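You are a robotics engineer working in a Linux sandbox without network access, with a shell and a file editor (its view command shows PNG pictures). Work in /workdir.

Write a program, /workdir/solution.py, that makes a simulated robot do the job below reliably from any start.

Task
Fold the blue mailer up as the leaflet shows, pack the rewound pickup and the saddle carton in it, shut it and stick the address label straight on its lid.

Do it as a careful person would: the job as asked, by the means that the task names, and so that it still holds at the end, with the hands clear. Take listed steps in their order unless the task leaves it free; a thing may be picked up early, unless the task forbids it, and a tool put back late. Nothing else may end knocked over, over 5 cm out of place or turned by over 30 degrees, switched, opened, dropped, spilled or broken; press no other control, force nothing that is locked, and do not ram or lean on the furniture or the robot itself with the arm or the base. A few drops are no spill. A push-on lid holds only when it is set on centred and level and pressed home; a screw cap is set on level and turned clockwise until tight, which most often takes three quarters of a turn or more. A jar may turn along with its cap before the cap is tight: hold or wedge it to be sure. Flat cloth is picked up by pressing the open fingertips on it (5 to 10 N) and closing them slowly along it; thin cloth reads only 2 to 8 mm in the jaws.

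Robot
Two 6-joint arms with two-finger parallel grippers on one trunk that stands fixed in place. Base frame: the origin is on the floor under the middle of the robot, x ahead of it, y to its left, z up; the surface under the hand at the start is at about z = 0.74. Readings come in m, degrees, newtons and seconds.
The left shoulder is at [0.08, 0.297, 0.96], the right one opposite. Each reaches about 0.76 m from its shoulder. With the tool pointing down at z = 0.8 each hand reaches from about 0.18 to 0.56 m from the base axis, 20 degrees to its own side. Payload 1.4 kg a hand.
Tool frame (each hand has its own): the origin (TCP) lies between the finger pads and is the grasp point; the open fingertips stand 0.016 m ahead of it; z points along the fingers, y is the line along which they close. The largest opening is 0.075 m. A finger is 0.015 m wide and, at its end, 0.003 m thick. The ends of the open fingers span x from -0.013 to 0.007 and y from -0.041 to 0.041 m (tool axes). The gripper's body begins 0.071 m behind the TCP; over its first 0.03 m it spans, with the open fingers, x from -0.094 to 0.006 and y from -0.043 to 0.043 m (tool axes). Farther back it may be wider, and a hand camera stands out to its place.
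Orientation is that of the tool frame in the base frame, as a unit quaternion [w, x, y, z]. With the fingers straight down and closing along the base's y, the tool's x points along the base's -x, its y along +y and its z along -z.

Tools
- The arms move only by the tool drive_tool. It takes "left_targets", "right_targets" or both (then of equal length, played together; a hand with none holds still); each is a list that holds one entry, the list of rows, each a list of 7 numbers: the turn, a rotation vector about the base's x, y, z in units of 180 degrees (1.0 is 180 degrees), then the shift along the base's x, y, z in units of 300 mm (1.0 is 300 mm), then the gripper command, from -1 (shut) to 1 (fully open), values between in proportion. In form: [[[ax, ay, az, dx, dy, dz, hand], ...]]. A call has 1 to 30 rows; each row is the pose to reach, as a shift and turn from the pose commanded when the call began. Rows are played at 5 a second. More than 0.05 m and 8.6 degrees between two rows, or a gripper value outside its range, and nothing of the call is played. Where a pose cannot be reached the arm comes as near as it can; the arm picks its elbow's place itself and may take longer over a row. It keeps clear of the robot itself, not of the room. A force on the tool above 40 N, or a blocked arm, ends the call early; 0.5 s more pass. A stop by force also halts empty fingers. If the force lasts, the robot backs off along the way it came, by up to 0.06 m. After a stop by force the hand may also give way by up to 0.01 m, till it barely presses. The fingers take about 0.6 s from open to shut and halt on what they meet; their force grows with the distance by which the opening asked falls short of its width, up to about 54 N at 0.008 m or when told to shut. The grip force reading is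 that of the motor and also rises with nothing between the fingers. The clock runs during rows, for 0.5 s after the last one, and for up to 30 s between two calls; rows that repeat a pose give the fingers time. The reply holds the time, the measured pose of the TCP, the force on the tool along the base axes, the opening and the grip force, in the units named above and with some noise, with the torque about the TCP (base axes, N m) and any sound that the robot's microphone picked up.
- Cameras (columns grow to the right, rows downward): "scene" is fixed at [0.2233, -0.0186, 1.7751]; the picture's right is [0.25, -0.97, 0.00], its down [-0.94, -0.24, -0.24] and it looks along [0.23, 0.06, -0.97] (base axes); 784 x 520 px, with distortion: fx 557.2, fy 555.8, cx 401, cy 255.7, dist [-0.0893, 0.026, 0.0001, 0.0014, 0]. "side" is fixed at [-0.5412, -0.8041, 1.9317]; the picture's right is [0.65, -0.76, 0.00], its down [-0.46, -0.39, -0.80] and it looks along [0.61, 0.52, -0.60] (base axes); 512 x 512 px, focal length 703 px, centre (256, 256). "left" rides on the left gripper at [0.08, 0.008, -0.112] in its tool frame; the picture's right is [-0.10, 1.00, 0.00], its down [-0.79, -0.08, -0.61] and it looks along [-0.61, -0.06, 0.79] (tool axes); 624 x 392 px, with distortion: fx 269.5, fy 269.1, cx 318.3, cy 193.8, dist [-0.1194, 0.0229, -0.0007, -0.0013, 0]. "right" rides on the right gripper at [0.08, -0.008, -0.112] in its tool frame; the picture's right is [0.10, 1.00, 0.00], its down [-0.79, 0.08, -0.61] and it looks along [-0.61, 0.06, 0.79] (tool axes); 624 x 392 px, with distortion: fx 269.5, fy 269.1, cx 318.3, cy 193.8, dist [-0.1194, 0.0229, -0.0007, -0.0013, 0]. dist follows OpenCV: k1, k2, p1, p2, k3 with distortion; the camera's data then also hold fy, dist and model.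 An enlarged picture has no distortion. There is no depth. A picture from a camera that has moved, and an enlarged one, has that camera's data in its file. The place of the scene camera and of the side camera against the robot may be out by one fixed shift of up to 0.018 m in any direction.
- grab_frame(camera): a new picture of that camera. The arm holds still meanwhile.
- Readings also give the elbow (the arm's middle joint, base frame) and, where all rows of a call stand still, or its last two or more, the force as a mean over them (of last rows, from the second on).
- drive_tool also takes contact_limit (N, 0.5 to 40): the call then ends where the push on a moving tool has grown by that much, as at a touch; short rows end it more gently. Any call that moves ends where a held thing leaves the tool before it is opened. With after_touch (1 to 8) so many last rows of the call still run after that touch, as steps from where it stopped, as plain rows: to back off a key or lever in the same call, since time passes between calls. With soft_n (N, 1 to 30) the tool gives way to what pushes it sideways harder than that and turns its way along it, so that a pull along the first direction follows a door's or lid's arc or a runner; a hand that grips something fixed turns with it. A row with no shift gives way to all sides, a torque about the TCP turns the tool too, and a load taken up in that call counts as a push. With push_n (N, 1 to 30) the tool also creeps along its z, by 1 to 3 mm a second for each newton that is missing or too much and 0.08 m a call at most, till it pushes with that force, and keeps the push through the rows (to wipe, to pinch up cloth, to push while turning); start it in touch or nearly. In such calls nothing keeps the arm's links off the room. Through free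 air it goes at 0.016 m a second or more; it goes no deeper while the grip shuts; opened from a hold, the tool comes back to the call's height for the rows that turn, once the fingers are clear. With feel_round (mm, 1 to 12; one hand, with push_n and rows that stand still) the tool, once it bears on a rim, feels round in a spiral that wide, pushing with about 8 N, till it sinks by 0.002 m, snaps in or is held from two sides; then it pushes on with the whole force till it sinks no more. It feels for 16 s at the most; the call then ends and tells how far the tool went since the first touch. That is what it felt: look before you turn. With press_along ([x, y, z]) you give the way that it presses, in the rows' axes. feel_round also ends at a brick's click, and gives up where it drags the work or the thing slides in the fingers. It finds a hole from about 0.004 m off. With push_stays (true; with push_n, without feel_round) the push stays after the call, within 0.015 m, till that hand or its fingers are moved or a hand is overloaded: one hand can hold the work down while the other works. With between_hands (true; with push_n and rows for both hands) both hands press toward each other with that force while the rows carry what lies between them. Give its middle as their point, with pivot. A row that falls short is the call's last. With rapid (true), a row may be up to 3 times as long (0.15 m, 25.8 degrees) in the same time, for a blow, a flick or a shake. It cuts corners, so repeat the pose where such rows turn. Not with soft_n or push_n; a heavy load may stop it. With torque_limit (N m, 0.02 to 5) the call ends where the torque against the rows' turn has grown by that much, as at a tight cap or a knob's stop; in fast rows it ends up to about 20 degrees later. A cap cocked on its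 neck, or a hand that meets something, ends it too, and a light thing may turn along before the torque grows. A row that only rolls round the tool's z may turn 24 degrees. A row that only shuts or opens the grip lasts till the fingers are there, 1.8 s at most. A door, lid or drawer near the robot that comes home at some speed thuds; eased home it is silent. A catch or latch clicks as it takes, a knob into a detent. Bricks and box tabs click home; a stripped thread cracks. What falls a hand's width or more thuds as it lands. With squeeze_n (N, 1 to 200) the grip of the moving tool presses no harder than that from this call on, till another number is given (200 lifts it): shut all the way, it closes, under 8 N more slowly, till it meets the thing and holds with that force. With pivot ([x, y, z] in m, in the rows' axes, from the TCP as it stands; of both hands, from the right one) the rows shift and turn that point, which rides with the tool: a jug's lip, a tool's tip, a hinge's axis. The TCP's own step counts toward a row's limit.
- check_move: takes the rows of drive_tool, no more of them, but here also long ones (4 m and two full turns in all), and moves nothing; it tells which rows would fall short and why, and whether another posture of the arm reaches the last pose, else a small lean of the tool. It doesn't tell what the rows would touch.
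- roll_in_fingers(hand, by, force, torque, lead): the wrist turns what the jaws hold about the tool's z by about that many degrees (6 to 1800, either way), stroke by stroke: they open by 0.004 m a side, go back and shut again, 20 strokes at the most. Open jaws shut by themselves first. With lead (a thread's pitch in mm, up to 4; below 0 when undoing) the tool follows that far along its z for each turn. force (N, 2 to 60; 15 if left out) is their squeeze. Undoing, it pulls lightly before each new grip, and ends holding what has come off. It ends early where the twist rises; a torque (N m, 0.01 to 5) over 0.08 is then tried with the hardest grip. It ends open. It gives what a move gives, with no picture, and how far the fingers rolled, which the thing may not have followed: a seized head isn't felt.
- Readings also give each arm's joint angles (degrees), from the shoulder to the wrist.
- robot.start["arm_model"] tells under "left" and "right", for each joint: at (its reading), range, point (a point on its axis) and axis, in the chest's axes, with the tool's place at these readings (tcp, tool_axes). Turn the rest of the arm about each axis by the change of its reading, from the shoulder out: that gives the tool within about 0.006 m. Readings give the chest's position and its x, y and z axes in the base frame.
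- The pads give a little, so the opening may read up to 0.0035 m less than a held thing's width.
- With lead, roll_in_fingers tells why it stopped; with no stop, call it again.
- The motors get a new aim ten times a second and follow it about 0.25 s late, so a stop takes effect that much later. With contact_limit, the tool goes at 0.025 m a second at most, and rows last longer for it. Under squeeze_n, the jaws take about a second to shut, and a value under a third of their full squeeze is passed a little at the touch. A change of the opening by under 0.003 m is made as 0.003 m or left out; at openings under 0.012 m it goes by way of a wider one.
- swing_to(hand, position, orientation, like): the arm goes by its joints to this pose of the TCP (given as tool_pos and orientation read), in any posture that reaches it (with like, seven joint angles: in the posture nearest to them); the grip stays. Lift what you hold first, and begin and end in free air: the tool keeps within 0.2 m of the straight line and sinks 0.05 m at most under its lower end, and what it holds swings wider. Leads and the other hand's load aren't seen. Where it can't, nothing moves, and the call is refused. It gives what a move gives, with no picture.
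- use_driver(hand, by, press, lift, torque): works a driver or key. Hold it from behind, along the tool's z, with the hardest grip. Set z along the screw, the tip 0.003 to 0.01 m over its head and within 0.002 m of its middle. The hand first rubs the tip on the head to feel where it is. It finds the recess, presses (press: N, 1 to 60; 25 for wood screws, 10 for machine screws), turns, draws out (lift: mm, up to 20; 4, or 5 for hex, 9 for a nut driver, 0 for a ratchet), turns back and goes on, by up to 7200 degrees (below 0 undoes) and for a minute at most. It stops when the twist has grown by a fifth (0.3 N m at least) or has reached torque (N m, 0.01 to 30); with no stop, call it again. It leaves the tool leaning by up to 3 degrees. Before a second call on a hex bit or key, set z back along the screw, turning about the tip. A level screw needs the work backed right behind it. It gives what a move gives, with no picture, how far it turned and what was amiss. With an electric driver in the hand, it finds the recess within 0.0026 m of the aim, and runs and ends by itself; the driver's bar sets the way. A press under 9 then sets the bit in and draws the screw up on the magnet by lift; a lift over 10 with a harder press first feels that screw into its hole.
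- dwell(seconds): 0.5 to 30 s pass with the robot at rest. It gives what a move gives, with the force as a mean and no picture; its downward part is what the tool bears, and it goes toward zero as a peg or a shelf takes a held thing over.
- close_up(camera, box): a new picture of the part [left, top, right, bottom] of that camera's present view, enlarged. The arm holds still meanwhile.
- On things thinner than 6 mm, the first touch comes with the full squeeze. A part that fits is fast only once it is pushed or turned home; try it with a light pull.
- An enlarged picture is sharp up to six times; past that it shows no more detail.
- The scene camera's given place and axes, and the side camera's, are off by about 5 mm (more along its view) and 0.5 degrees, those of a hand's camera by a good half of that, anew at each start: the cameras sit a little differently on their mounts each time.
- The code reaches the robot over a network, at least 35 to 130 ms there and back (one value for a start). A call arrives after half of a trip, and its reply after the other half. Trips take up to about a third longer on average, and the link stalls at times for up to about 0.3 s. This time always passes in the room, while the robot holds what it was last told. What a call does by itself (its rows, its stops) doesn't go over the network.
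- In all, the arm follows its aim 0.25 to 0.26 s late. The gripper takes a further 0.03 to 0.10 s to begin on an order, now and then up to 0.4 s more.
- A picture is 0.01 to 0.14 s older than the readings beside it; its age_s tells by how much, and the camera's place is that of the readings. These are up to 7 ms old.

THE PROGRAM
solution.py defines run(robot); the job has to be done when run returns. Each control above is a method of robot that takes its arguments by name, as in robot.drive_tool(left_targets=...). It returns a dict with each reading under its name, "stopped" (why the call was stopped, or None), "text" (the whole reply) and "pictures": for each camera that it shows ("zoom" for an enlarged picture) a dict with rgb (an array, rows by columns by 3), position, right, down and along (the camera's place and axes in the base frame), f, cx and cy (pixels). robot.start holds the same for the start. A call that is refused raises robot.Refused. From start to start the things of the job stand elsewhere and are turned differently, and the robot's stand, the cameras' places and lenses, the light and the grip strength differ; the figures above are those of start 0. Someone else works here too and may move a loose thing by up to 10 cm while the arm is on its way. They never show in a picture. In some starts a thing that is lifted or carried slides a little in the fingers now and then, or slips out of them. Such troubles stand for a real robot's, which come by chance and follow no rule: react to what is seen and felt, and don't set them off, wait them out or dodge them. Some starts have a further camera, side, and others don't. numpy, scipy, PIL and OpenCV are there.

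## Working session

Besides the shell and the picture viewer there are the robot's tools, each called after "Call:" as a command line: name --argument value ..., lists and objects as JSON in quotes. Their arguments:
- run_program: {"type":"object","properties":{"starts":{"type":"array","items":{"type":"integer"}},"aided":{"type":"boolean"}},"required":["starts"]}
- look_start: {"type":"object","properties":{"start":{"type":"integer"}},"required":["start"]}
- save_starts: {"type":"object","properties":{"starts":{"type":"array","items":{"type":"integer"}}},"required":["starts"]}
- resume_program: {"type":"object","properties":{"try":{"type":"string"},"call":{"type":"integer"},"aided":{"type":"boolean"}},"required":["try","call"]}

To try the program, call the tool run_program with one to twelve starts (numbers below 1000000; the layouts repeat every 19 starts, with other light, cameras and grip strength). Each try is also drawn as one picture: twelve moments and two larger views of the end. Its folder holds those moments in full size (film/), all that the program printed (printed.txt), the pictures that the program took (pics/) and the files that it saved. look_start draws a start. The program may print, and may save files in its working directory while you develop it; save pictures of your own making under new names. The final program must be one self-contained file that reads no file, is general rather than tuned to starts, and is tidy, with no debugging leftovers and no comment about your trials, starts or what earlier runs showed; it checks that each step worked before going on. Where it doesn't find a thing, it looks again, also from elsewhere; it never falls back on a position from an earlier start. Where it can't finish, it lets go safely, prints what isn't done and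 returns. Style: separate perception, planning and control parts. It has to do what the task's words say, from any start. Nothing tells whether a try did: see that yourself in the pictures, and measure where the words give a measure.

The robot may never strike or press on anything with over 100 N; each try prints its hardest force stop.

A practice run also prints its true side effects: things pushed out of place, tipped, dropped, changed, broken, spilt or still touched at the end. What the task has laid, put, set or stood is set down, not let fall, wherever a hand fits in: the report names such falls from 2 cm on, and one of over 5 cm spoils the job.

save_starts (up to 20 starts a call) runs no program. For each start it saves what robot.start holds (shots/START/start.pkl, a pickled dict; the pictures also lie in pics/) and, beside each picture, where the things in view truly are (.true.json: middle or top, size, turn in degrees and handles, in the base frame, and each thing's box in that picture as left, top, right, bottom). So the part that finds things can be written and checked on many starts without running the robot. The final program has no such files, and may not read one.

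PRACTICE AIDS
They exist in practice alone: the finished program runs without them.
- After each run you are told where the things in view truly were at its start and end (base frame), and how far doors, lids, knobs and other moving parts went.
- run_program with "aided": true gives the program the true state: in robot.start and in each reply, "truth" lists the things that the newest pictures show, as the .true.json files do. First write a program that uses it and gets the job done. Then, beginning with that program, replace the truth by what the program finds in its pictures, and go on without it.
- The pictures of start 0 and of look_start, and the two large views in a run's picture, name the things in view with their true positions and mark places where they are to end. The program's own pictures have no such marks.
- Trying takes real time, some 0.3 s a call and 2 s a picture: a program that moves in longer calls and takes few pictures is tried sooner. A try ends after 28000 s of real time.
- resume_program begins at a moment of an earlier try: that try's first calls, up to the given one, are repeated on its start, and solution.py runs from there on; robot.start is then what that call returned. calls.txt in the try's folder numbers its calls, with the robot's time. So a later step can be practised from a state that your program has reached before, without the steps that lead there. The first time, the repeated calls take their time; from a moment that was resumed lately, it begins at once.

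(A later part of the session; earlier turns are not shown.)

```bash
cd /workdir && cat dev/job.py dev/full.py dev/r.py dev/mk.sh; cat dev/harness.py
```

```text
# ---------------- dev job
Final=Job; final_run=run
class Job(Final):
    every=99; quiet=True; fix=np.eye(4); last=None
    def __init__(s,robot): Final.__init__(s,Spy(robot))
    def calibrate(s):
        Final.calibrate(s); cal=s.rig.calibration; spy=s.rig.robot
        print('cal',np.round(np.percentile([float(np.std(edge_errors(v,e,s.mailer.frame,cal.camera_frame(v)))) for v,e in cal.sightings],(50,100)),1),len(cal.sightings))
        if spy.truth: s.fix=s.mailer.frame@inverse(spy.frame())
        cal.fingertips={h:[] for h in HANDS}
    def fit(s,view,old):
        dd=dict(s.doubts); t=time.time(); ok=Final.fit(s,view,old); spy=s.rig.robot; d=inverse(old.frame)@s.mailer.frame; A=s.mailer.angles; e=''
        if spy.truth:
            keep(s,view,old,dd)
            if 'blue mailer' in spy.fresh and ok:
                m=inverse(s.mailer.frame)@s.fix@spy.frame()
                if np.linalg.norm(m[:2,3])>7 or abs(yaw_of(m))>3: e=f' OFF{np.round(m[:2,3]).astype(int).tolist()}y{yaw_of(m):.0f}'
                elif spy.truth['blue mailer']['tilt']<3: s.fix=blend(s.fix,s.mailer.frame@inverse(spy.frame()),0.5)
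        T={k:a for k,a in spy.angles().items() if k in spy.fresh}
        print(f'[{spy.n}] {"seen" if ok else "UNSEEN"} {(view.hand or "s")[0]} d{np.round(d[:3,3]).astype(int).tolist()}y{yaw_of(d):.0f}{e}'.replace(', ',','),' '.join(f'{SHORT[k]}={a:.0f}'+(f'?{s.doubts[k]:.0f}' if s.doubts[k]>6 else '')+(f'!{T[k]:.0f}' if abs(T.get(k,a)-a)>4 else '') for k,a in A.items() if k not in s.fast and (abs(a)>3.5 or abs(T.get(k,a)-a)>4)))
        if getattr(s,'cheat',0): s.mailer=s.mailer.folded({k:a for k,a in T.items() if k not in s.fast})
        return ok
    def choose(s,ways,others=None):
        t=time.time()
        try: way,st=Final.choose(s,ways,others)
        except Trouble: diagnose(s,ways,4,others); raise
        if way is s.last: return way,st
        s.last=way; a,b=st[0][0].mailer.frame,sum(st,[])[-1].mailer.frame; P=lambda f:f'({f[0,3]:.0f},{f[1,3]:.0f},{yaw_of(f):.0f})'
        print(f'WAY {way.hand} {way.maker.__name__}{str([round(float(d)) if isinstance(d,float) else d for d in way.details if not isinstance(d,(dict,np.ndarray,list))]).replace(" ","")} {P(a)}{"" if np.allclose(a,b) else "->"+P(b)}',s.attitude(sum(st,[]))); return way,st
    def pin(s,hand,pin): Final.pin(s,hand,pin); s.show('pin '+s.attitude([pin])+' ',hand,s.pins[hand][0])
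    def true_item(s,name):
        t=s.rig.robot.truth.get({'pickup':'rewound pickup','carton':'saddle carton','feeder':'label feeder','leaflet':'leaflet'}[name]); return f"{np.round(np.array(t['centre'])*1000).astype(int).tolist()} {t['yaw']:.0f} t{t.get('tilt')}" if t else '-'
    def survey(s):
        Final.survey(s); print('survey',s.room.near_edge,s.room.left_edge,*[f'{n}{np.round(f[:2,3]).astype(int).tolist()}{yaw_of(f):.0f}/{s.true_item(n)}' for n,f in s.things.items() if n!='leaflet'])
    def transfer(s,way):
        name=way.details[0]; print('transfer',name,way.hand,way.details[2:4]); Final.transfer(s,way); b=s.things[name]; print('moved',name,'->',b[:2,3],round(yaw_of(b)),name in s.packed); checkpoint(s,s.rig,str(s.rig.robot.n))
    def spot(s,name,cam,*a):
        was=s.things[name]; ok=Final.spot(s,name,cam,*a); b=s.things[name]; print(f'[{s.rig.robot.n}] spot',name,cam,ok,b[:2,3],round(yaw_of(b)),'d',(b-was)[:2,3],'true',s.true_item(name)); return ok
    def show(s,tag,hand,stop=None):
        rig=s.rig; spy=rig.robot; I=inverse(s.mailer.frame); T=I@rig.tip(hand); want=(stop.mailer if stop else s.mailer).angles
        e=I[:3,:3]@(rig.tip(hand)-stop.pose)[:3,3] if stop else np.zeros(0); r=lambda v:str(np.round(v).astype(int).tolist()).replace(' ',''); M=''
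        if 'blue mailer' in spy.fresh:
            m=inverse((stop.mailer if stop else s.mailer).frame)@s.fix@spy.frame(); M=f' M{r(m[:2,3])}y{yaw_of(m):.0f}t{spy.truth["blue mailer"]["tilt"]}'
        print(f'[{spy.n}] {tag} {hand[0]}{r(T[:3,3])} e{r(e)} F{r(I[:3,:3]@rig.force(hand))} o{rig.opening(hand):.1f}{M}',
              ' '.join(f'{SHORT[k]}={a:.0f}/{want[k]:.0f}' for k,a in spy.angles().items() if k in spy.fresh and k not in s.fast and max(abs(a-s.mailer.angles[k]),abs(a-want[k]))>4.5))
    def attitude(s,stops):
        I=inverse(s.mailer.frame); f=lambda v: f'{np.degrees(np.arctan2(v[1],v[0])):.0f}'
        o=[f'{np.degrees(np.arccos(min(-T[2,2],1))):.0f}@{f(-T[:3,2])}c{f(T[:3,0])}' for T in (I@x.pose for x in stops)]
        o=[x for i,x in enumerate(o) if i==0 or x!=o[i-1]]
        return ' '.join(o if len(o)<5 else [o[int(i)] for i in np.linspace(0,len(o)-1,4)])
    def zoom(s,h,name,r=35): save(s.rig.look(h,s.rig.tip(h)[:3,3],r),name)
    def play(s,hand,stops,hold=1):
        for i in range(0,len(stops),s.every):
            part=stops[i:i+s.every]; s.rig.follow(hand,part,hold); s.show(f'{i+len(part)}/{len(stops)}',hand,part[-1])
        if stops: s.expect(stops[-1].mailer)
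    def push(s,hand,stops,holding):
        f=s.rig.follow; o=OTHER[hand]; held=s.rig.tip(o)
        def follow(h,st,*a,**k):
            r=f(h,st,*a,**k)
            if h==hand and (getattr(s,'loud',0) or st[0].mailer is stops[-1].mailer):
                I=inverse(s.mailer.frame); d=s.rig.tip(o); x=''
                if holding: x=f' H{np.round(I[:3,:3]@(d-held)[:3,3]).astype(int).tolist()}r{np.round(I[:3,:3]@turn_between(held,d)).astype(int).tolist()}o{s.rig.opening(o):.1f}'.replace(', ',',')
                s.show(f'push {np.linalg.norm(st[0].force):.1f}N{x}',h,st[0])
            return r
        s.rig.follow=follow
        try: Final.push(s,hand,stops,holding)
        finally: del s.rig.follow
    def perform(s,way,*a,**k):
        Final.perform(s,way,*a,**k); checkpoint(s,s.rig,str(s.rig.robot.n))
    def way_for(s,*steps):
        t=time.time(); c=best_way(s.rig.arms,s.room,s.mailer,steps[0](s.mailer),helped=True)[0]
        print('cost',round(c,1))
        if c>7: diagnose(s,steps[0](s.mailer),1)
        return Final.way_for(s,*steps)
STEPS='get_ready clear_table raise_walls fold_ears roll_sides pack fold_flaps shut_lid label finish'.split()
def do(j,first='get_ready',last='finish'):
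    """Run some steps with the log in log.txt and a short account printed."""
    import sys,io,contextlib,traceback
    class Tee:
        def __init__(s): s.f=open('log.txt','w'); s.out=sys.stdout
        def write(s,t):
            s.f.write(t); s.f.flush()
            if t.startswith('Trying'): s.out.write(f'[{j.rig.robot.n}] '+t[16:110]+'\n')
        def flush(s): pass
    t=time.time(); marks=[]; err=''; SPY[:]=[j]
    with contextlib.redirect_stdout(Tee()):
        try:
            for name in STEPS[STEPS.index(first):STEPS.index(last)+1]:
                print('=====',name); getattr(j,name)(); checkpoint(j,j.rig,name); marks.append(f'{name}:{j.rig.robot.n}')
        except Exception as e:
            err=f'FAILED {name} [{j.rig.robot.n}] {e!r}'[:200]; print(''.join(traceback.format_exc().splitlines(1)[-9:])); checkpoint(j,j.rig,'fail')
    print(*marks,err or 'OK',f'{time.time()-t:.0f}s')
def keep(j,v,old,doubts):
    spy=j.rig.robot; os.makedirs('views',exist_ok=True)
    d={k:getattr(v,k) for k in ('frame','given','focal','centre','dist','hand')}; d['jpg']=cv2.imencode('.jpg',v.rgb,[1,97])[1]
    d|=dict(truth=j.fix@spy.frame(),angles=j.mailer.angles|{k:a for k,a in spy.angles().items() if k in spy.fresh},fresh=set(spy.fresh),guess=(old.frame,old.angles),doubts=doubts,balls=[j.rig.balls(h)[0] for h in HANDS],things=dict(j.things),fast=dict(j.fast),packed=dict(j.packed))
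    pickle.dump(d,open(f'views/{spy.n:03d}.pkl','wb'))
def resume(robot,*paths):
    def off(p):
        r=Un(open('/workdir/runs/'+p,'rb')).load()[0].rig.reply; return sum(np.abs(np.subtract(r[k],robot.start[k])).sum() for k in ('left_tool_pos','right_tool_pos'))
    path=min(paths,key=off); print('from',path)
    j,spy=restore(robot,'/workdir/runs/'+path); j.rig.robot=spy; j.rig.reply=robot.start; j.mailer=j.mailer.folded({})
    for a in j.rig.arms.values(): a.load=NO_LOAD
    upgrade(j)
    return j
def why(arm,room,stops,others=None):
    for i,st in enumerate(stops):
        ok=np.flatnonzero(np.isfinite(st.cost)); q,js=arm.solve(st.poses[ok]); g=js>4; o=f'stop {i}: n {len(ok)} joints ok {g.sum()} (best {js.max(initial=-99):.0f})'
        if g.any():
            b=arm.balls(q[g],st.opening); sl=room.slack(b,st.mailer,st.touch,st.ignore,others); k=sl.argmax(); o+=f' room ok {(sl>-3).sum()} (best {sl.max():.1f})'
            if sl.max()<0:
                c=b[k]; parts={n:st.mailer.distances(c,[n])-BALL_RADII-(CLEAR_IN_TOUCH if n in st.touch else CLEAR) for n in PANELS if n not in st.ignore}
                parts|={n:B.distances(c)-BALL_RADII-CLEAR for n,B in (room.blocks|{'platform':PLATFORM}).items() if n not in st.ignore}
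                parts['table']=c[:,2]-BALL_RADII-TABLE-(CLEAR_IN_TOUCH if 'table' in st.touch else CLEAR)
                o+=' '+' '.join(f'{n}:{v.min():.0f}(back {BALL_BACK[v.argmin()]:.0f})' for n,v in parts.items() if v.min()<0)
            if (sl>-3).any(): continue
        print(o)
    for n in range(1,len(stops)+1):
        if not np.isfinite(plan_stroke(arm,room,stops[:n],others)): print('dies at',n-1); break
    I=inverse(stops[0].mailer.frame); f=lambda v: f'{np.degrees(np.arctan2(v[1],v[0])):.0f}'
    for k in (max(n-2,0),n-1):
        st=stops[k]; c=rate(arm,room,st,np.arange(len(st.cost)),others); o=np.argsort(c)[:8]
        print(k,np.isfinite(c).sum(),[f'{np.degrees(np.arccos(min(-T[2,2],1))):.0f}@{f(-T[:3,2])}c{f(T[:3,0])}:{x:.1f}' for T,x in zip(I@st.poses[o],c[o])])
def reason(arm,room,st,others=None):
    ok=np.flatnonzero(np.isfinite(st.cost)); q,js=arm.solve(st.poses[ok]); g=js>4
    if not g.any():
        k=js.argmax(); d=np.degrees(np.minimum(q[k]-arm.limits[:,0],arm.limits[:,1]-q[k])); return f'j{d.argmin()}:{js[k]:.0f}'
    b=arm.balls(q[g],st.opening); sl=room.slack(b,st.mailer,st.touch,st.ignore,others); c=b[sl.argmax()]
    if sl.max()>room.least: return 'turn'
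    parts={SHORT.get(n,n):st.mailer.distances(c,[n])-BALL_RADII-(CLEAR_IN_TOUCH if n in st.touch else CLEAR) for n in PANELS if n not in st.ignore}
    parts|={n:B.distances(c)-BALL_RADII-(14 if n=='platform' else CLEAR) for n,B in (room.blocks|{'platform':PLATFORM}).items() if n not in st.ignore}
    parts['table']=c[:,2]-BALL_RADII-TABLE-(CLEAR_IN_TOUCH if 'table' in st.touch else CLEAR)
    n=min(parts,key=lambda n:parts[n].min()); return f'{n}:{parts[n].min():.0f}b{BALL_BACK[parts[n].argmin()]:.0f}'
def diagnose(j,ways,n=8,others=None):
    got=[]
    for w in ways:
        k,h,c=[d for d in w.details if not isinstance(d,(dict,np.ndarray))],w.hand,w.cost
        stops=sum(w.strokes(j.mailer),[]); arm=j.rig.arms[h]
        bad=[i for i,st in enumerate(stops) if not np.isfinite(rate(arm,j.room,st,np.flatnonzero(np.isfinite(st.cost)),others)).any()]
        got.append((len(bad)+c/10,h,k,bad,stops))
    for _,h,k,bad,stops in sorted(got,key=lambda g:g[0])[:n]:
        print(h[0],k,len(stops),' '.join(f'{i}={reason(j.rig.arms[h],j.room,stops[i],others)}' for i in bad[:7]) or f'{plan_stroke(j.rig.arms[h],j.room,stops,others):.1f}')
def upgrade(j):
    j.every=99; j.rig.unsure=set(HANDS); j.room.least=-6.0

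_plan_route=plan_route
def plan_route(*a):
    t=time.time()
    try: return _plan_route(*a)
    except Trouble:
        with open(f'route_{int(time.time())%10000}.pkl','wb') as f: Pk(f).dump(a)
        raise
    finally:
        if time.time()-t>3: print(f'route took {time.time()-t:.0f}s')
def peek(j,hand):
    """dev: a side view of the box with a free hand"""
    s=SIDE[hand]; arm=j.rig.arms[hand]
    for lean,d in itertools.product((30,20,10,0),(190,220,160)):
        tip=j.mailer.frame@pose((s*d,-25,60),turn(Y,s*lean)@turn(Z,90+90*s)@DOWN); q,sl=arm.solve(tip)
        if sl>5 and j.room.slack(arm.balls(q[None],75),j.mailer,others=j.rig.claims(OTHER[hand]))[0]>5:
            j.go(hand,tip,75); return True

_read_label=read_label; SPY=[]
def read_label(view,e):
    a=_read_label(view,e)
    if SPY:
        j=SPY[0]; spy=j.rig.robot; t=spy.truth.get('address label'); os.makedirs('labels',exist_ok=True)
        pickle.dump((dict(frame=view.frame,given=view.given,focal=view.focal,centre=view.centre,dist=view.dist,hand=view.hand,jpg=cv2.imencode('.jpg',view.rgb,[1,97])[1],balls=[j.rig.balls(h)[0] for h in HANDS],e=e,t=t,M=j.mailer.frame)),open(f'labels/{spy.n:03d}.pkl','wb'))
        print(f'[{spy.n}] label amiss',a if a is None else (a[:2,3],round(yaw_of(a),1)),'exp',(inverse(j.mailer.frame)@e)[:3,3],'true',t and (apply(inverse(spy.frame()),np.array(t['centre'])*1000),round(t['yaw']-yaw_of(spy.frame()),1),t['tilt']))
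    return a
def run(robot):
    watchdog(3600); do(Job(robot))
def run(robot):
    watchdog(1500); j=resume(robot,'090_start1/ck_fail.pkl','091_start7/ck_fail.pkl'); j.inspect_lid()
    do(j,'shut_lid')
#!/bin/bash
cd /workdir; cat src/*.py dev/harness.py dev/job.py "$@" > solution.py; python3 -m py_compile solution.py; date +%T
# ---------------- dev harness
import signal, pickle, os, time, json
np.set_printoptions(precision=1, suppress=True, linewidth=200)
def watchdog(sec):
    def boom(*a): raise RuntimeError('watchdog')
    signal.signal(signal.SIGALRM,boom); signal.alarm(sec)
SHORT={n:''.join(w[0] for w in n.split()) if ' ' in n else n for n in PANELS}
def truth_name(n):
    return n.replace('blue mailer ','').replace('wall top','top').replace(' wall','').replace('lid wing','wing').replace(' flap','')
class Spy:
    def __init__(s,robot):
        s.robot=robot; s.start=robot.start; s.n=0; s.truth={}; s.fresh=set(); s.take(robot.start); s.Refused=getattr(robot,'Refused',Exception); s.hist=[]
    def take(s,r):
        if 'truth' in r:
            s.fresh=set()
            for t in r['truth']: s.truth[truth_name(t['name'])]=t; s.fresh.add(truth_name(t['name']))
    def __getattr__(s,k):
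        f=getattr(s.robot,k)
        def call(**kw):
            r=f(**kw); s.n+=1; s.take(r)
            if k!='check_move':
                extra=[l for l in r['text'].split('\n') if not l.startswith(('time','left_','right_','chest','left joints','right joints','taken','stops so far')) and 'f, cx' not in l]
                if r['stopped'] or extra: print(f'  !![{s.n}]',r['stopped'],[e[:170] for e in extra])
            return r
        return call
    def frame(s):
        t=s.truth['blue mailer']; return flat_pose(t['centre'][0]*1000,t['centre'][1]*1000,t['yaw'],TABLE)@pose((0,-51.5*(1-cos(t.get('tilt',0))),0))
    def angles(s): return {k:t['now'] for k,t in s.truth.items() if 'now' in t and k in CREASES}
def rep(rig,M,tag=''):
    s=rig.robot; I=inverse(M); o=f'[{s.n}] {tag:9s}'
    for h in HANDS:
        t=rig.tip(h)
        if t[2,3]<880: o+=f' {h[0]}{np.round((I@t)[:3,3]).astype(int)}e{I[:3,:3]@(t-rig.aim(h))[:3,3]}F{I[:3,:3]@rig.force(h)}'.replace('  ',' ')
    if 'blue mailer' in s.truth:
        m=s.truth['blue mailer']; o+=f' M{np.round(apply(I,np.array(m["centre"])*1000)).astype(int)}y{wrap(m["yaw"]-yaw_of(M)):.0f}t{m["tilt"]}'
    print(o,' '.join(f'{SHORT[k]}{"=" if k in s.fresh else "~"}{a:.0f}' for k,a in s.angles().items() if abs(a)>0.9))
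def save(view,name): cv2.imwrite(name+'.jpg',view.rgb[:,:,::-1])
def checkpoint(obj,rig,name):
    obj.last=None; spy=rig.robot; rig.robot=None; rig.reply={k:v for k,v in rig.reply.items() if k!='pictures'}
    sg=rig.calibration.sightings; rig.calibration.sightings=[]; rig.calibration.fingertips={h:[] for h in HANDS}
    with open(f'ck_{name}.pkl','wb') as f: Pk(f).dump((obj,spy.n,spy.truth))
    rig.robot=spy; rig.calibration.sightings=sg; print(f'CK {name} {spy.n}')
class Pk(pickle.Pickler):
    def persistent_id(s,o):
        if isinstance(o,type) and globals().get(o.__name__) is o and o.__module__ not in ('builtins',) and not o.__module__.startswith(('scipy','numpy')): return o.__name__
    def reducer_override(s,o):
        c=type(o)
        if globals().get(c.__name__) is c and not c.__module__.startswith(('scipy','numpy','builtins')):
            import copyreg; return copyreg._reconstructor,(c,object,None),o.__dict__
        return NotImplemented
class Un(pickle.Unpickler):
    def persistent_load(s,n): return globals()[n]
def restore(robot,path):
    obj,n,truth=Un(open(path,'rb')).load(); spy=Spy(robot); spy.n=n; spy.truth=truth|spy.truth; return obj,spy
def tool(M,p,lean,cam):
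    z=-unit(lean); x=np.asarray(cam,float); x=unit(x-z*(x@z))
    return M@pose(p,np.c_[x,np.cross(z,x),z])
```

```bash
cd /workdir && for r in 084_start1 084_start7 094_start4 094_start6; do echo "=== $r"; awk '/===== roll_sides/{f=1} f{print; n++} n>42{exit}' runs/$r/log.txt | cut -c1-210; done
```

```text
=== 084_start1
===== roll_sides
cost 1.6
WAY left pry_stroke['leftinner',(-204.3,-22),64,0,-1] (363,-101,-119) 7@180c-90
[192] seen r d[-1,-2,1]y-0 front=77 back=69 lfe=92 lbe=78 rfe=87 rbe=79
[193] pin 0@-180c23  r[47,-2,0] e[2,-2,-2] F[1,-1,21] o0.0 M[0,1]y-0t0 
[195] seen l d[0,1,-1]y-1 front=76 back=70 lfe=90 lbe=76 rfe=87 rbe=79
[196] 4/4 l[-178,-24,3] e[-1,-2,0] F[-7,-3,3] o43.3 M[0,0]y0t0 
[197] 5/5 l[-161,-24,43] e[-11,-2,-11] F[-7,-2,3] o43.3 M[0,0]y0t0 li=31/40 lt=17/22
[198] 1/1 l[-162,-24,60] e[-6,-2,-7] F[-1,0,-2] o42.9 M[0,0]y0t0 li=24/18 lt=12/8 lo=13/0
[199] seen l d[2,-1,2]y-1 front=73 back=69 lfe=87 lbe=73!78 lo=3!13 lt=24?8!12 li=24?8 rfe=87 rbe=79
CK 199 199
[202] seen r d[17,2,-1]y1 front=77 back=69 lfe=87 lbe=73 lt=24?8!3 li=24?8!12 rfe=88 rbe=79
[203] pin 12@-1c-24  r[49,-2,1] e[4,-2,-3] F[-2,-1,19] o0.0 M[0,0]y-0t0 li=12/15 lt=3/7 lbe=78/73
WAY left stand_stroke['left',-1] (353,-117,-120) 57@-168c-82 59@-168c-81 61@-168c-81
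[205] seen l d[1,3,-1]y0 front=75 back=67 lfe=87 lbe=72 lt=20!3 li=21?6!12 rfe=88 rbe=79
[206] 2/2 l[-194,-1,8] e[-1,-1,-5] F[-1,1,-1] o0.0 M[0,-1]y-0t0 li=13/15 lt=4/7 lbe=78/72
[207] 6/6 l[-73,-1,71] e[-6,-1,1] F[-4,2,0] o0.0 M[0,-1]y-0t0 lt=10/52 lo=98/90 lfe=129/90 lbe=112/90
[209] 2/2 l[-137,0,66] e[1,0,1] F[2,-3,0] o0.0 M[0,-1]y-0t0 li=13/20 lt=4/10 lo=54/50 lbe=78/72 front=71/75
[210] UNSEEN l d[0,0,0]y-0 front=75!71 back=67 lfe=87 lbe=72?12!78 lo=50?12!54 lt=10?12!4 li=20?12!13 rfe=88 rbe=79
[211] seen s d[-2,-2,1]y0 front=72 back=64 lfe=91 lbe=72!78 lo=50!54 lt=8?9!4 li=18?9!13 rfe=88 rbe=79
CK 211 211
cost inf
l ['left', -1] 14 0.7
WAY left strokes[] (354,-116,-119)->(360,-80,-100) 26@-149c174 26@-143c-179 26@-136c-173 26@-130c-166
[215] seen l d[0,0,0]y0 front=72 back=64 lfe=89 lbe=76 lo=55 lt=4?6 li=14?7 rfe=88 rbe=81
[216] 4/4 l[-31,-60,44] e[-1,1,3] F[0,-1,0] o2.5 M[1,2]y1t1 
[217] 4/4 l[-43,-77,43] e[1,2,1] F[0,3,1] o2.5 M[5,2]y-0t0 
[218] 4/4 l[-44,-73,77] e[1,1,-1] F[3,1,-1] o44.2 M[5,2]y-0t0 
[219] seen l d[3,5,-1]y1 front=75 back=66 lfe=89 lbe=77 lo=54 lt=4 li=14 rfe=88 rbe=81
CK 219 219
WAY right brace_stroke['right',42,0] (365,-84,-99) 42@0c180
[221] seen r d[-1,-3,0]y-1 front=77 back=65 lfe=89 lbe=77 lo=54 lt=4 li=14 rfe=88 rbe=82
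[222] 2/2 r[69,4,58] e[3,-2,-2] F[1,-3,4] o58.9 M[1,1]y0t0 
[223] 3/3 r[71,2,46] e[5,2,-4] F[2,0,13] o20.7 M[1,2]y0t0 back=83/91 front=84/91
WAY left roll_stroke['left',-1] (362,-82,-101) 64@-146c-63 49@-122c-66 40@-90c-90 40@-90c-90
[225] UNSEEN l d[0,0,0]y0 front=91?12 back=91?12!83 lfe=89 lbe=77 lo=54 lt=4 li=14 rfe=88 rbe=82
[226] seen s d[2,1,0]y0 front=83 back=82 lfe=91 lbe=79 lo=52 lt=4 li=15 rfe=88 rbe=82
[227] 2/2 l[-132,-2,63] e[0,-2,0] F[0,-1,0] o0.0 M[-1,0]y0t0 
[229] 10/10 l[-77,2,34] e[2,2,6] F[2,1,1] o12.7 M[0,2]y-1t1 li=101/90 lt=71/90 lo=90/90 lbe=90/90
  !![236] None ['heard: click']
[238] 2/2 l[-80,0,85] e[0,0,-3] F[2,2,-2] o22.1 M[0,2]y0t0 
[239] seen l d[-1,2,1]y-1 front=84 back=83 rfe=90 rbe=84
CK 239 239
=== 084_start7
===== roll_sides
cost 3.0
WAY left pry_stroke['leftinner',(-204.3,-22),64,0,-1] (364,23,-101) 7@180c-90
[152] seen r d[-1,0,-1]y0 front=80 back=63 lfe=91 lbe=86 rfe=93 rbe=77
[153] pin 0@-180c-23  r[45,-1,-2] e[0,-1,-4] F[-1,1,20] o0.0 M[0,0]y0t0 rbe=74/81
[155] seen l d[0,0,-1]y-1 front=79 back=63 lfe=90 lbe=87 rfe=92 rbe=77
[156] 4/4 l[-179,-23,3] e[-2,-1,0] F[-7,0,2] o43.6 M[0,0]y0t0 
[157] 5/5 l[-155,-22,47] e[-6,0,-7] F[-5,0,2] o43.6 M[1,0]y0t0 lt=15/22 li=41/40
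[158] 1/1 l[-159,-23,64] e[-3,-1,-4] F[0,-1,-1] o42.8 M[1,0]y0t0 lt=2/8 li=17/18
[159] seen l d[0,0,1]y0 front=80 back=63 lfe=89 lbe=88 lt=4?8 li=16?9 rfe=93 rbe=77
CK 159 159
[162] seen r d[0,0,1]y0 front=79 back=62 lfe=90 lbe=90!85 li=15?6 rfe=93 rbe=78
[163] pin 12@-90c-68  r[47,-3,-1] e[2,-3,-5] F[1,0,20] o0.0 M[0,0]y-0t0 lt=2/7
WAY left stand_stroke['left',-1] (364,25,-101) 57@-168c-82 59@-168c-81 61@-168c-81
[165] seen l d[2,0,-2]y-0 front=79 back=61 lfe=90 lbe=89 lt=4 li=17 rfe=93 rbe=78
[166] 2/2 l[-194,-2,7] e[-1,-2,-2] F[-1,1,-1] o0.0 M[-1,0]y0t0 lt=2/7
[167] 6/6 l[-70,-1,71] e[-3,-1,1] F[-5,1,2] o0.0 M[-1,0]y0t0 lbe=113/90 lo=100/90 lt=10/52 lfe=142/90 li=20/15
[169] 2/2 l[-137,-1,65] e[1,-1,0] F[2,-1,1] o0.0 M[-1,0]y0t0 front=69/79 lbe=85/89 lo=55/50 lt=4/10
[170] seen l d[-1,-1,1]y-0 front=77!69 back=60 lfe=90 lbe=89 lo=54 lt=5?8 li=16?8 rfe=94 rbe=78
CK 170 170
cost inf
l ['left', -1] 14 0.7
WAY right strokes[] (363,24,-102)->(360,20,-80) 26@-30c5 26@-19c16 26@-8c27
[174] seen r d[0,0,2]y1 front=71 back=62 lfe=89 lbe=88 lo=54 lt=6?8 li=18?8 rfe=91 rbe=74
[175] 4/4 r[30,-61,44] e[0,0,2] F[0,0,2] o2.5 M[-3,0]y-0t1 
[176] 3/3 r[51,-49,43] e[-3,-1,1] F[-4,1,0] o2.5 M[-7,0]y-0t0 
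[177] 4/4 r[44,-73,78] e[-2,1,0] F[-2,1,0] o43.6 M[-7,0]y-0t0 front=76/71
[178] seen r d[-4,2,-1]y-1 front=76 back=64 lfe=89 lbe=87 lo=52 lt=4?7 li=16?8 rfe=90 rbe=73
CK 178 178
WAY right brace_stroke['right',42,0] (362,25,-81) 42@-0c-180
[180] seen r d[-2,-1,1]y0 front=77 back=64 lfe=89 lbe=87 lo=52 lt=4?7 li=16?8 rfe=89 rbe=72
[181] 2/2 r[71,4,57] e[3,-3,-3] F[0,-1,2] o58.7 M[0,1]y-0t1 
[182] 3/3 r[74,2,45] e[6,1,-6] F[1,0,12] o23.0 M[0,1]y-0t0 back=82/91 front=85/91
l ['left', -1] 14 4=lw:-15b60 5=lw:-15b74 11=turn
Trying again to latch the left wall: no way to reach the card.
[187] seen s d[-1,-1,0]y0 front=82 back=79 lfe=91 lbe=86 lo=53 lt=7 li=19 rfe=89 rbe=71
cost 7.2
l ['left', -1] 14 6.4
WAY right strokes[] (359,27,-80)->(380,20,-90) 23@-18c3 23@-23c-2 23@-28c-7
[189] seen r d[1,0,0]y-0 front=83 back=79 lfe=90 lbe=86 lo=54 lt=7 li=19 rfe=86 rbe=71
[190] 4/4 r[31,-57,44] e[1,0,1] F[1,0,1] o2.5 M[0,1]y-0t0 
[191] 3/3 r[30,-45,44] e[0,-3,0] F[0,0,0] o2.5 M[-2,-4]y1t0 
[192] 4/4 r[44,-62,80] e[-1,0,-1] F[-1,1,-1] o44.3 M[-1,-3]y-0t0 
=== 094_start4
===== roll_sides
cost 1.3
WAY left pry_stroke['leftinner',(-204.3,-22),64,0,-1] (369,44,-81) 7@-180c-90
[181] seen r d[-1,0,-2]y0 front=79 back=66!60
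[182] pin 0@-180c-23  r[46,-3,-3] e[1,-3,-6] F[0,0,20] o0.0 M[0,0]y-0t0 back=60/60
[184] seen l d[1,-1,0]y-0 front=78 back=65!60
[185] 4/4 l[-179,-22,4] e[-1,0,1] F[-9,0,2] o45.4 M[-1,0]y0t0 
[190] push 8.2N l[-145,-21,53] e[4,1,-1] F[-5,0,2] o45.3 M[-1,0]y0t0 lt=13/22 li=54/40
[191] 1/1 l[-156,-22,66] e[-1,0,-1] F[0,-1,0] o45.0 M[-1,0]y0t0 lt=2/8 li=26/18
[192] seen l d[-2,1,1]y0 front=78 back=65!60 lt=9?8!2 li=22?8
CK 192 192
[195] seen r d[4,0,0]y-1 front=78 back=59 lt=7!2 li=20?6!26
[196] pin 12@-44c-44  r[47,-6,-2] e[2,-6,-6] F[-1,-1,20] o0.0 M[-2,0]y0t0 lt=2/7 li=26/15
WAY left stand_stroke['left',-1] (371,41,-81) 56@-180c-90 58@-180c-90 60@-180c-90
[198] seen l d[-1,-2,-1]y1 front=75 back=59 lt=8!2 li=20!26
[199] 2/2 l[-194,0,11] e[-1,0,-1] F[-1,1,-1] o0.0 M[-1,1]y-0t0 lt=2/7 li=26/15
[200] 6/6 l[-69,0,71] e[-3,0,2] F[-4,0,3] o0.0 M[-1,1]y-0t0 lo=98/90 lt=10/52 li=32/15
[202] 2/2 l[-137,-1,64] e[0,-1,-1] F[1,-1,1] o0.0 M[0,0]y-0t0 lo=54/50 lt=3/10 li=27/20
[203] seen l d[-2,1,0]y0 front=72 back=59 lo=54 lt=6?9 li=17?9!27
CK 203 203
cost inf
l ['left', -1] 14 5=lw:-6b74 11=turn
WAY left strokes[] (370,43,-80)->(420,0,-80) 26@-149c174 26@-149c175
[207] seen l d[0,1,1]y0 front=72 back=61 lo=55 lt=5?6 li=21?6!26
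[208] 4/4 l[-31,-62,43] e[-1,0,1] F[-2,-1,1] o2.4 M[2,-1]y-0t0 li=26/21
[209] 3/3 l[24,-18,44] e[3,2,2] F[-2,-1,1] o2.4 M[6,2]y-0t1 li=26/21
[210] 4/4 l[-44,-72,78] e[1,1,0] F[2,2,0] o43.9 M[6,2]y-0t0 li=26/21
[211] seen l d[5,3,-1]y0 front=74 back=63 lo=55 lt=4 li=22!26
CK 211 211
WAY right brace_stroke['right',42,0] (424,-5,-80) 42@-0c-180
[213] seen r d[-3,-1,1]y-1 front=76 back=63 lo=55 lt=4 li=22!26
[214] 2/2 r[71,4,56] e[5,-2,-5] F[1,-2,3] o61.9 M[2,0]y0t0 li=26/22
[215] 3/3 r[74,2,44] e[8,1,-7] F[1,1,11] o21.1 M[2,0]y0t0 back=81/91 li=26/22 front=82/91
WAY left roll_stroke['left',-1] (423,-2,-81) 61@-168c-81 64@-146c-63 49@-122c-66 40@-90c-90
[217] seen l d[6,-3,-1]y-0 front=88 back=79 lo=51 lt=4 li=23
[218] 2/2 l[-131,0,64] e[0,0,0] F[-1,1,0] o0.0 M[-3,2]y0t0 
[220] 10/10 l[-81,3,32] e[-2,3,4] F[0,2,-2] o10.6 M[-3,2]y0t0 lo=90/90 lt=49/90 li=125/90 front=82/88
[242] 2/2 l[-78,-1,83] e[2,-1,-5] F[0,1,-2] o21.9 M[-11,-4]y2t11 lo=85/90 lt=40/90 li=96/90 ro=11/0
[243] UNSEEN l d[0,0,0]y0 front=88 back=86?12 lo=90?12!85 lt=90?12!40 li=90?12!96 ro=0!11
[244] seen s d[-4,3,1]y-1 OFF[-6,-7]y3 front=83 back=83 lo=83 lt=75?9!40 li=75?8!95 ro=3!11
CK 244 244
cost 6.1
WAY right brace_stroke['right',42,0] (423,-4,-81) 42@0c-180
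=== 094_start6
===== roll_sides
cost 1.8
WAY left pry_stroke['leftinner',(-204.3,-22),64,0,-1] (413,-67,-100) 7@180c-90
[174] seen r d[1,2,0]y-0 front=79 back=72
[175] pin 12@-90c-22  r[45,-4,0] e[0,-4,-3] F[0,-1,19] o0.0 M[-1,-1]y0t0 
[177] seen l d[-2,-2,-3]y-0 front=78 back=72
[178] 4/4 l[-178,-23,4] e[-1,-1,0] F[-8,-2,3] o43.6 M[0,0]y0t0 
[183] push 7.8N l[-145,-23,53] e[4,-1,-2] F[-2,-2,0] o43.2 M[0,0]y0t0 li=52/40 lt=14/22
[184] 1/1 l[-156,-26,62] e[0,-4,-5] F[0,-1,-1] o43.0 M[0,0]y0t0 li=26/18 lt=3/8
[185] seen l d[-1,1,0]y0 front=78 back=72 lt=9?8!3 li=24?8
CK 185 185
[188] seen r d[3,1,2]y0 front=78 back=69 lt=9?8!3 li=24?8
[189] pin 24@-120c-112  r[45,-5,2] e[0,-5,-3] F[1,-1,21] o0.0 M[-1,0]y-0t0 li=26/15 lt=3/7
WAY left stand_stroke['left',-1] (414,-68,-100) 58@-156c-73 60@-157c-73 62@-157c-73
[191] UNSEEN l d[0,0,0]y0 front=78 back=69 lt=9?8!3 li=24?8
[192] seen s d[-1,-1,0]y0 front=79 back=69 lt=8?6!3 li=23?6
[193] 2/2 l[-194,3,11] e[-1,3,2] F[0,0,0] o0.0 M[0,0]y-0t0 li=26/15 lt=3/7
[194] 6/6 l[-70,-1,73] e[-3,-1,2] F[-3,-1,2] o0.0 M[0,0]y-0t0 li=35/15 lt=10/52 lo=94/90
[196] 2/2 l[-138,-1,67] e[1,-1,2] F[1,-1,0] o0.0 M[0,0]y-0t0 li=27/20 lt=4/10 lo=52/50
[197] UNSEEN l d[0,0,0]y-0 front=79 back=69 lo=50?12 lt=10?12!4 li=20?12!27
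[198] seen s d[0,0,0]y0 front=79 back=69 lo=51 lt=13?9!4 li=23?8!27
CK 198 198
cost 7.0
l ['left', -1] 14 1.0
WAY right brace_stroke['right',42,0] (413,-67,-100) 42@0c-180
[201] seen r d[-2,1,0]y-0 front=79 back=69 lo=51 lt=13?9!4 li=23?8!27
[202] 2/2 r[67,4,58] e[3,-1,-2] F[1,-1,4] o52.0 M[1,0]y0t0 lt=4/13
[203] 3/3 r[69,0,46] e[4,0,-5] F[1,0,13] o21.0 M[1,0]y0t0 lt=4/13
WAY left roll_stroke['left',-1] (414,-65,-101) 64@-146c-63 59@-132c-58 49@-122c-66 40@-90c-90
[205] seen l d[5,0,-1]y0 front=87 back=82 lo=47 lt=10!4 li=22!27
[206] 2/2 l[-135,1,64] e[-1,1,2] F[-1,0,1] o0.0 M[-2,0]y-0t0 li=27/22 lt=4/10
[208] 10/10 l[-81,2,31] e[-1,2,2] F[0,0,0] o11.2 M[0,1]y-0t0 li=126/90 lt=48/90 lo=90/90
[230] 2/2 l[-80,0,84] e[0,0,-4] F[0,0,-1] o21.8 M[1,0]y1t1 li=74/90 lt=35/90 lo=52/90
[231] seen l d[0,1,5]y0 front=87 back=82 lo=47!52 lt=74!35 li=36!74
CK 231 231
cost 6.1
WAY right brace_stroke['right',42,0] (414,-70,-100) 42@0c-180
[234] seen r d[-3,0,-4]y-1 front=85 back=78 lo=47!52 lt=74!35 li=36!74
[235] 2/2 r[69,0,53] e[4,-4,-3] F[1,0,4] o37.8 M[2,0]y1t0 li=74/36 lt=35/74
[236] 3/3 r[69,-1,47] e[4,-1,-4] F[1,-2,13] o23.2 M[1,0]y1t0 li=74/36 lt=35/74
WAY left roll_stroke['left',-1] (415,-67,-101) 64@-146c-63 59@-132c-58 49@-122c-66 40@-90c-90
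[238] seen l d[5,3,-1]y1 front=84 back=83 lo=45!50 lt=73!35 li=36!74
[239] 2/2 l[-111,1,61] e[0,1,4] F[-1,0,1] o0.0 M[-2,-2]y-0t0 li=75/36 lt=35/73
```

```bash
cd /workdir && cat src/20_things.py; sed -n 236,262p src/55_strokes.py; cat dev/off.py
```

```text
# ======================================================================================
# Models of the things
# ======================================================================================

TABLE = 740.0
CARD = 2.6
HALF_WIDTH, HALF_DEPTH, WALL = 83.3, 51.5, 58.0
LID_END = 209.4
FULL_FOLD = 141.0
SIZES = {"pickup": (92, 19, 16), "carton": (72, 44, 17), "feeder": (120, 118, 75), "label": (60, 80, 0)}
ITEMS = ("carton", "pickup")
LID_TOP = 60.5
LABEL_ON_FEEDER, LABEL_ON_LID = (0, -42.7, 75), (22, 1, LID_TOP)
LEAFLET_SLOPE = 58.0


class Panel:
    """A flat piece of the blank: its outline there, and the crease that joins it to its parent."""

    def __init__(self, parent, hinge, outward, outline):
        self.parent = parent
        self.hinge = np.array([*hinge, CARD / 2])
        self.outward = np.array([*outward, 0.0])
        self.axis = np.cross(self.outward, Z)
        self.outline = np.array(outline, float)
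        if cv2.contourArea(self.outline.astype(np.float32), oriented=True) < 0:
            self.outline = self.outline[::-1]
        hull = cv2.convexHull(self.outline.astype(np.float32))[:, 0].astype(float)
        along = unit(np.roll(hull, -1, 0) - hull)
        self.normals = np.c_[along[:, 1], -along[:, 0]]
        self.limits = (self.normals * hull).sum(1)
        on_crease = np.abs((self.outline - hinge) @ outward) < 1
        self.stiffness = 0.021 * np.ptp(self.outline[on_crease] @ self.axis[:2]) if parent else 0.0


def cut_panels():
    def mirrored(half):
        return half + [(-x, y) for x, y in half[::-1] if x > 0.01]

    panels = {
        "base": Panel(None, (0, HALF_DEPTH), (0, -1), rectangle(-HALF_WIDTH, HALF_WIDTH, -HALF_DEPTH, HALF_DEPTH)),
        "front": Panel("base", (0, -HALF_DEPTH), (0, -1),
                       mirrored(arc((0, -109.6), 11, 90, 0, 5) + [(80, -109.6), (80, -HALF_DEPTH)])),
        "back": Panel("base", (0, HALF_DEPTH), (0, 1), rectangle(-80, 80, HALF_DEPTH, 109.4)),
        "lid": Panel("back", (0, 109.4), (0, 1), rectangle(-72.5, 72.5, 109.4, 209.4)),
        "tuck": Panel("lid", (0, 209.4), (0, 1), mirrored([(67.3, 209.4)] + arc((46.3, 240.3), 21, 0, 90, 5))),
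    }
    ear = [(80, 55), (123.5, 55), (127.5, 59), (127.5, 92), (102, 106), (80, 107.3)]
    wing = [(72.5, 112.5), (79, 113.5), (86, 116.5), (94.5, 122.3), (103, 130.5), (113, 143.5), (121, 155),
            (121, 185.5), (72.5, 202.5)]
    for name, s in SIDE.items():
        def add(part, parent, hinge_x, outline):
            panels[f"{name} {part}"] = Panel(parent, (s * hinge_x, 0), (s, 0), [(s * x, y) for x, y in outline])
        add("front ear", "front", 80, [(x, -y) for x, y in ear])
        add("back ear", "back", 80, ear)
        add("outer", "base", HALF_WIDTH, rectangle(HALF_WIDTH, 141.3, -52.9, 52.9))
        add("top", f"{name} outer", 141.3, rectangle(141.3, 148.1, -48.7, 48.7))
        add("inner", f"{name} top", 148.1, [(148.1, -48.4), (204.3, -45.8), (204.3, 45.8), (148.1, 48.4)])
        add("wing", "lid", 72, wing)
    return panels


PANELS = cut_panels()
CREASES = [name for name in PANELS if name != "base"]
EARS = {wall: [f"{side} {wall} ear" for side in SIDE] for wall in ("front", "back")}


class Mailer:
    """The mailer's place on the table and the angle of each crease; the base's angle tips it back over its rear edge."""

    def __init__(self, frame, angles=None):
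        self.frame = frame
        self.angles = dict.fromkeys(PANELS, 0.0) | (angles or {})
        self.frames = None

    def folded(self, angles):
        return Mailer(self.frame, self.angles | angles)

    def moved(self, frame):
        return Mailer(frame, self.angles)

    def panel_frames(self):
        """For each panel, the pose that takes its points from the flat blank to the room."""
        if self.frames is None:
            self.frames = {}
            for name, panel in PANELS.items():
                axes = turn(panel.axis, self.angles[name])
                self.frames[name] = self.frames.get(panel.parent, self.frame) @ pose(panel.hinge - axes @ panel.hinge, axes)
        return self.frames

    def point(self, x, y, z=0.0):
        return apply(self.frame, (x, y, z))

    def top(self):
        frames = self.panel_frames()
        return max((panel.outline @ frames[name][2, :2]).max() + frames[name][2, 3] for name, panel in PANELS.items()) + CARD

    def rise(self, name):
        """How high above the table the underside of a panel's free edge is."""
        panel = PANELS[name]
        edge = panel.outline[np.argmax(panel.outline @ panel.outward[:2])]
        return apply(self.panel_frames()[name], (*edge, 0))[2] - self.frame[2, 3]

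    def direction(self, x, y, z=0.0):
        return self.frame[:3, :3] @ (x, y, z)

    def torque(self, name, angle):
        """What it takes, in N mm, to bend a crease from where it rests to this angle."""
        return PANELS[name].stiffness * np.clip(angle - self.angles[name] + 3, 0, angle / 2 + 6)

    def sprung_back(self, angles, held=False):
        """The mailer after creases were bent to these angles and let go: they keep about half."""
        share = 0.58 if held else 0.52
        return self.folded({name: max(self.angles[name], share * angle - 3) for name, angle in angles.items()})

    def distances(self, points, names=PANELS, within=np.inf):
        """How far each point is from the nearest of these panels; exact up to the given distance."""
        frames = self.panel_frames()
        nearest = np.full(len(points), np.inf, points.dtype)
        for name in names:
            panel, frame = PANELS[name], frames[name].astype(points.dtype)
            above = np.abs(points @ frame[:3, 2] - frame[:3, 3] @ frame[:3, 2] - CARD / 2) - CARD / 2
            near = np.flatnonzero(above < within)
            flat = frame[:3, :2].T @ (points[near] - frame[:3, 3]).T
            beside = (panel.normals.astype(points.dtype) @ flat - panel.limits.astype(points.dtype)[:, None]).max(0)
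            nearest[near] = np.minimum(nearest[near], np.hypot(np.maximum(beside, 0), np.maximum(above[near], 0)))
        return nearest


class Block:
    """A box-shaped thing or obstacle; the frame's origin is its middle."""

    def __init__(self, frame, size):
        self.frame, self.size = frame, np.array(size, float)
        self.top = frame[2, 3] + np.abs(frame[2, :3]) @ self.size / 2

    def distances(self, points):
        frame = self.frame.astype(points.dtype)
        beyond = np.abs(frame[:3, :3].T @ (points - frame[:3, 3]).T) - self.size.astype(points.dtype)[:, None] / 2
        return np.sqrt((np.maximum(beyond, 0) ** 2).sum(0)) + np.minimum(beyond.max(0), 0)


def obstacle(name, frame):
    """The block that a thing fills, from its pose on the table."""
    if name == "leaflet":
        return Block(frame @ pose(axes=turn(X, LEAFLET_SLOPE)) @ pose((0, 151, -60)), (440, 302, 120))
    if name == "feeder":
        return Block(frame @ pose((0, -12, 37.5)), (120, 142, 75))
    return Block(frame @ pose((0, 0, SIZES[name][2] / 2)), SIZES[name])


def spheres_in(name, frame):
    """Spheres (x, y, z, radius) that roughly fill a thing that is to be packed."""
    length, width, height = SIZES[name]
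    middles = itertools.product(np.linspace(8 - length / 2, length / 2 - 8, 7), np.linspace(8 - width / 2, width / 2 - 8, 3), [height / 2])
    return np.c_[apply(frame, list(middles)), np.full(21, 12.0)]



def flap_stop(mailer, side, sign, part, reach, wall, hem, lean, opening=0.0, inward=0.0, up=0.0, gap=0.0, speed=35):
    """The inner finger on a side flap's inner wall, or the outer finger on its outer wall; the fingers close across the creases."""
    s, (outer, top, inner), panel = SIDE[side], side_creases(side), f"{side} {part}"
    ears = [f"{side} {wall} ear" for wall in EARS]
    angles = {outer: wall, top: min(hem, 90), inner: hem - 90} | dict.fromkeys(ears, wall)
    state = mailer.folded({name: max(angle, mailer.angles[name]) for name, angle in angles.items()})
    attitudes = np.array([grip_axes(outer, 90 - lean, s * slant, sign) for slant in range(-40, 11, 10)])
    stop = push_stop(state, panel, (PANELS[panel].hinge[0] + s * reach, 0), 0, gap, OUTER, sign if panel == inner else -sign, opening,
                     ("table", outer, top, inner), attitudes, speed=speed, ignore=(outer, top, inner, *ears) if panel == outer else ())
    stop.force = mailer.direction(-s * inward, 0, up)
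    return stop


def stand_stroke(mailer, side, sign):
    """Get a finger under a side flap and lift it, close to its creases, until its outer wall stands."""
    outer, top, inner = side_creases(side)
    stop = functools.partial(flap_stop, mailer.folded({top: 7, inner: 15}), side, sign, "inner")
    take = [stop(72, 0, 0, 56, gap=14), stop(44, 0, 0, 58, gap=2)]
    there = [stop(*row) for row in ((33, 10, 36, 58, 0, 0.5, 1), (21, 22, 42, 60, 0, 1, 1), (13, 40, 45, 60, 0, 2, 0.5),
                                    (13, 62, 48, 60, 0, 2, 0), (13, 78, 50, 60, 0, 2, -0.5), (13, 90, 52, 60, 0, 2, -1))]
    back = [stop(13, 70, 40, 60, speed=60), stop(13, 48, 30, 60, gap=12, speed=60)]
    back[-1].mailer = back[-1].mailer.folded({outer: 50, top: 10, inner: 20})
    return take, there, back


def roll_stroke(mailer, side, sign):
# offline use: from off import *
import os,glob
_src=''.join(open(f).read() for f in sorted(glob.glob('/workdir/src/*.py'))+['/workdir/dev/harness.py','/workdir/dev/job.py'])
exec(compile(_src,'all','exec'),globals())
def load(path):
    o=Un(open('/workdir/runs/'+path,'rb')).load()
    return o
def job(path):
    j,n,truth=load(path); j.truth=truth; return j
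```

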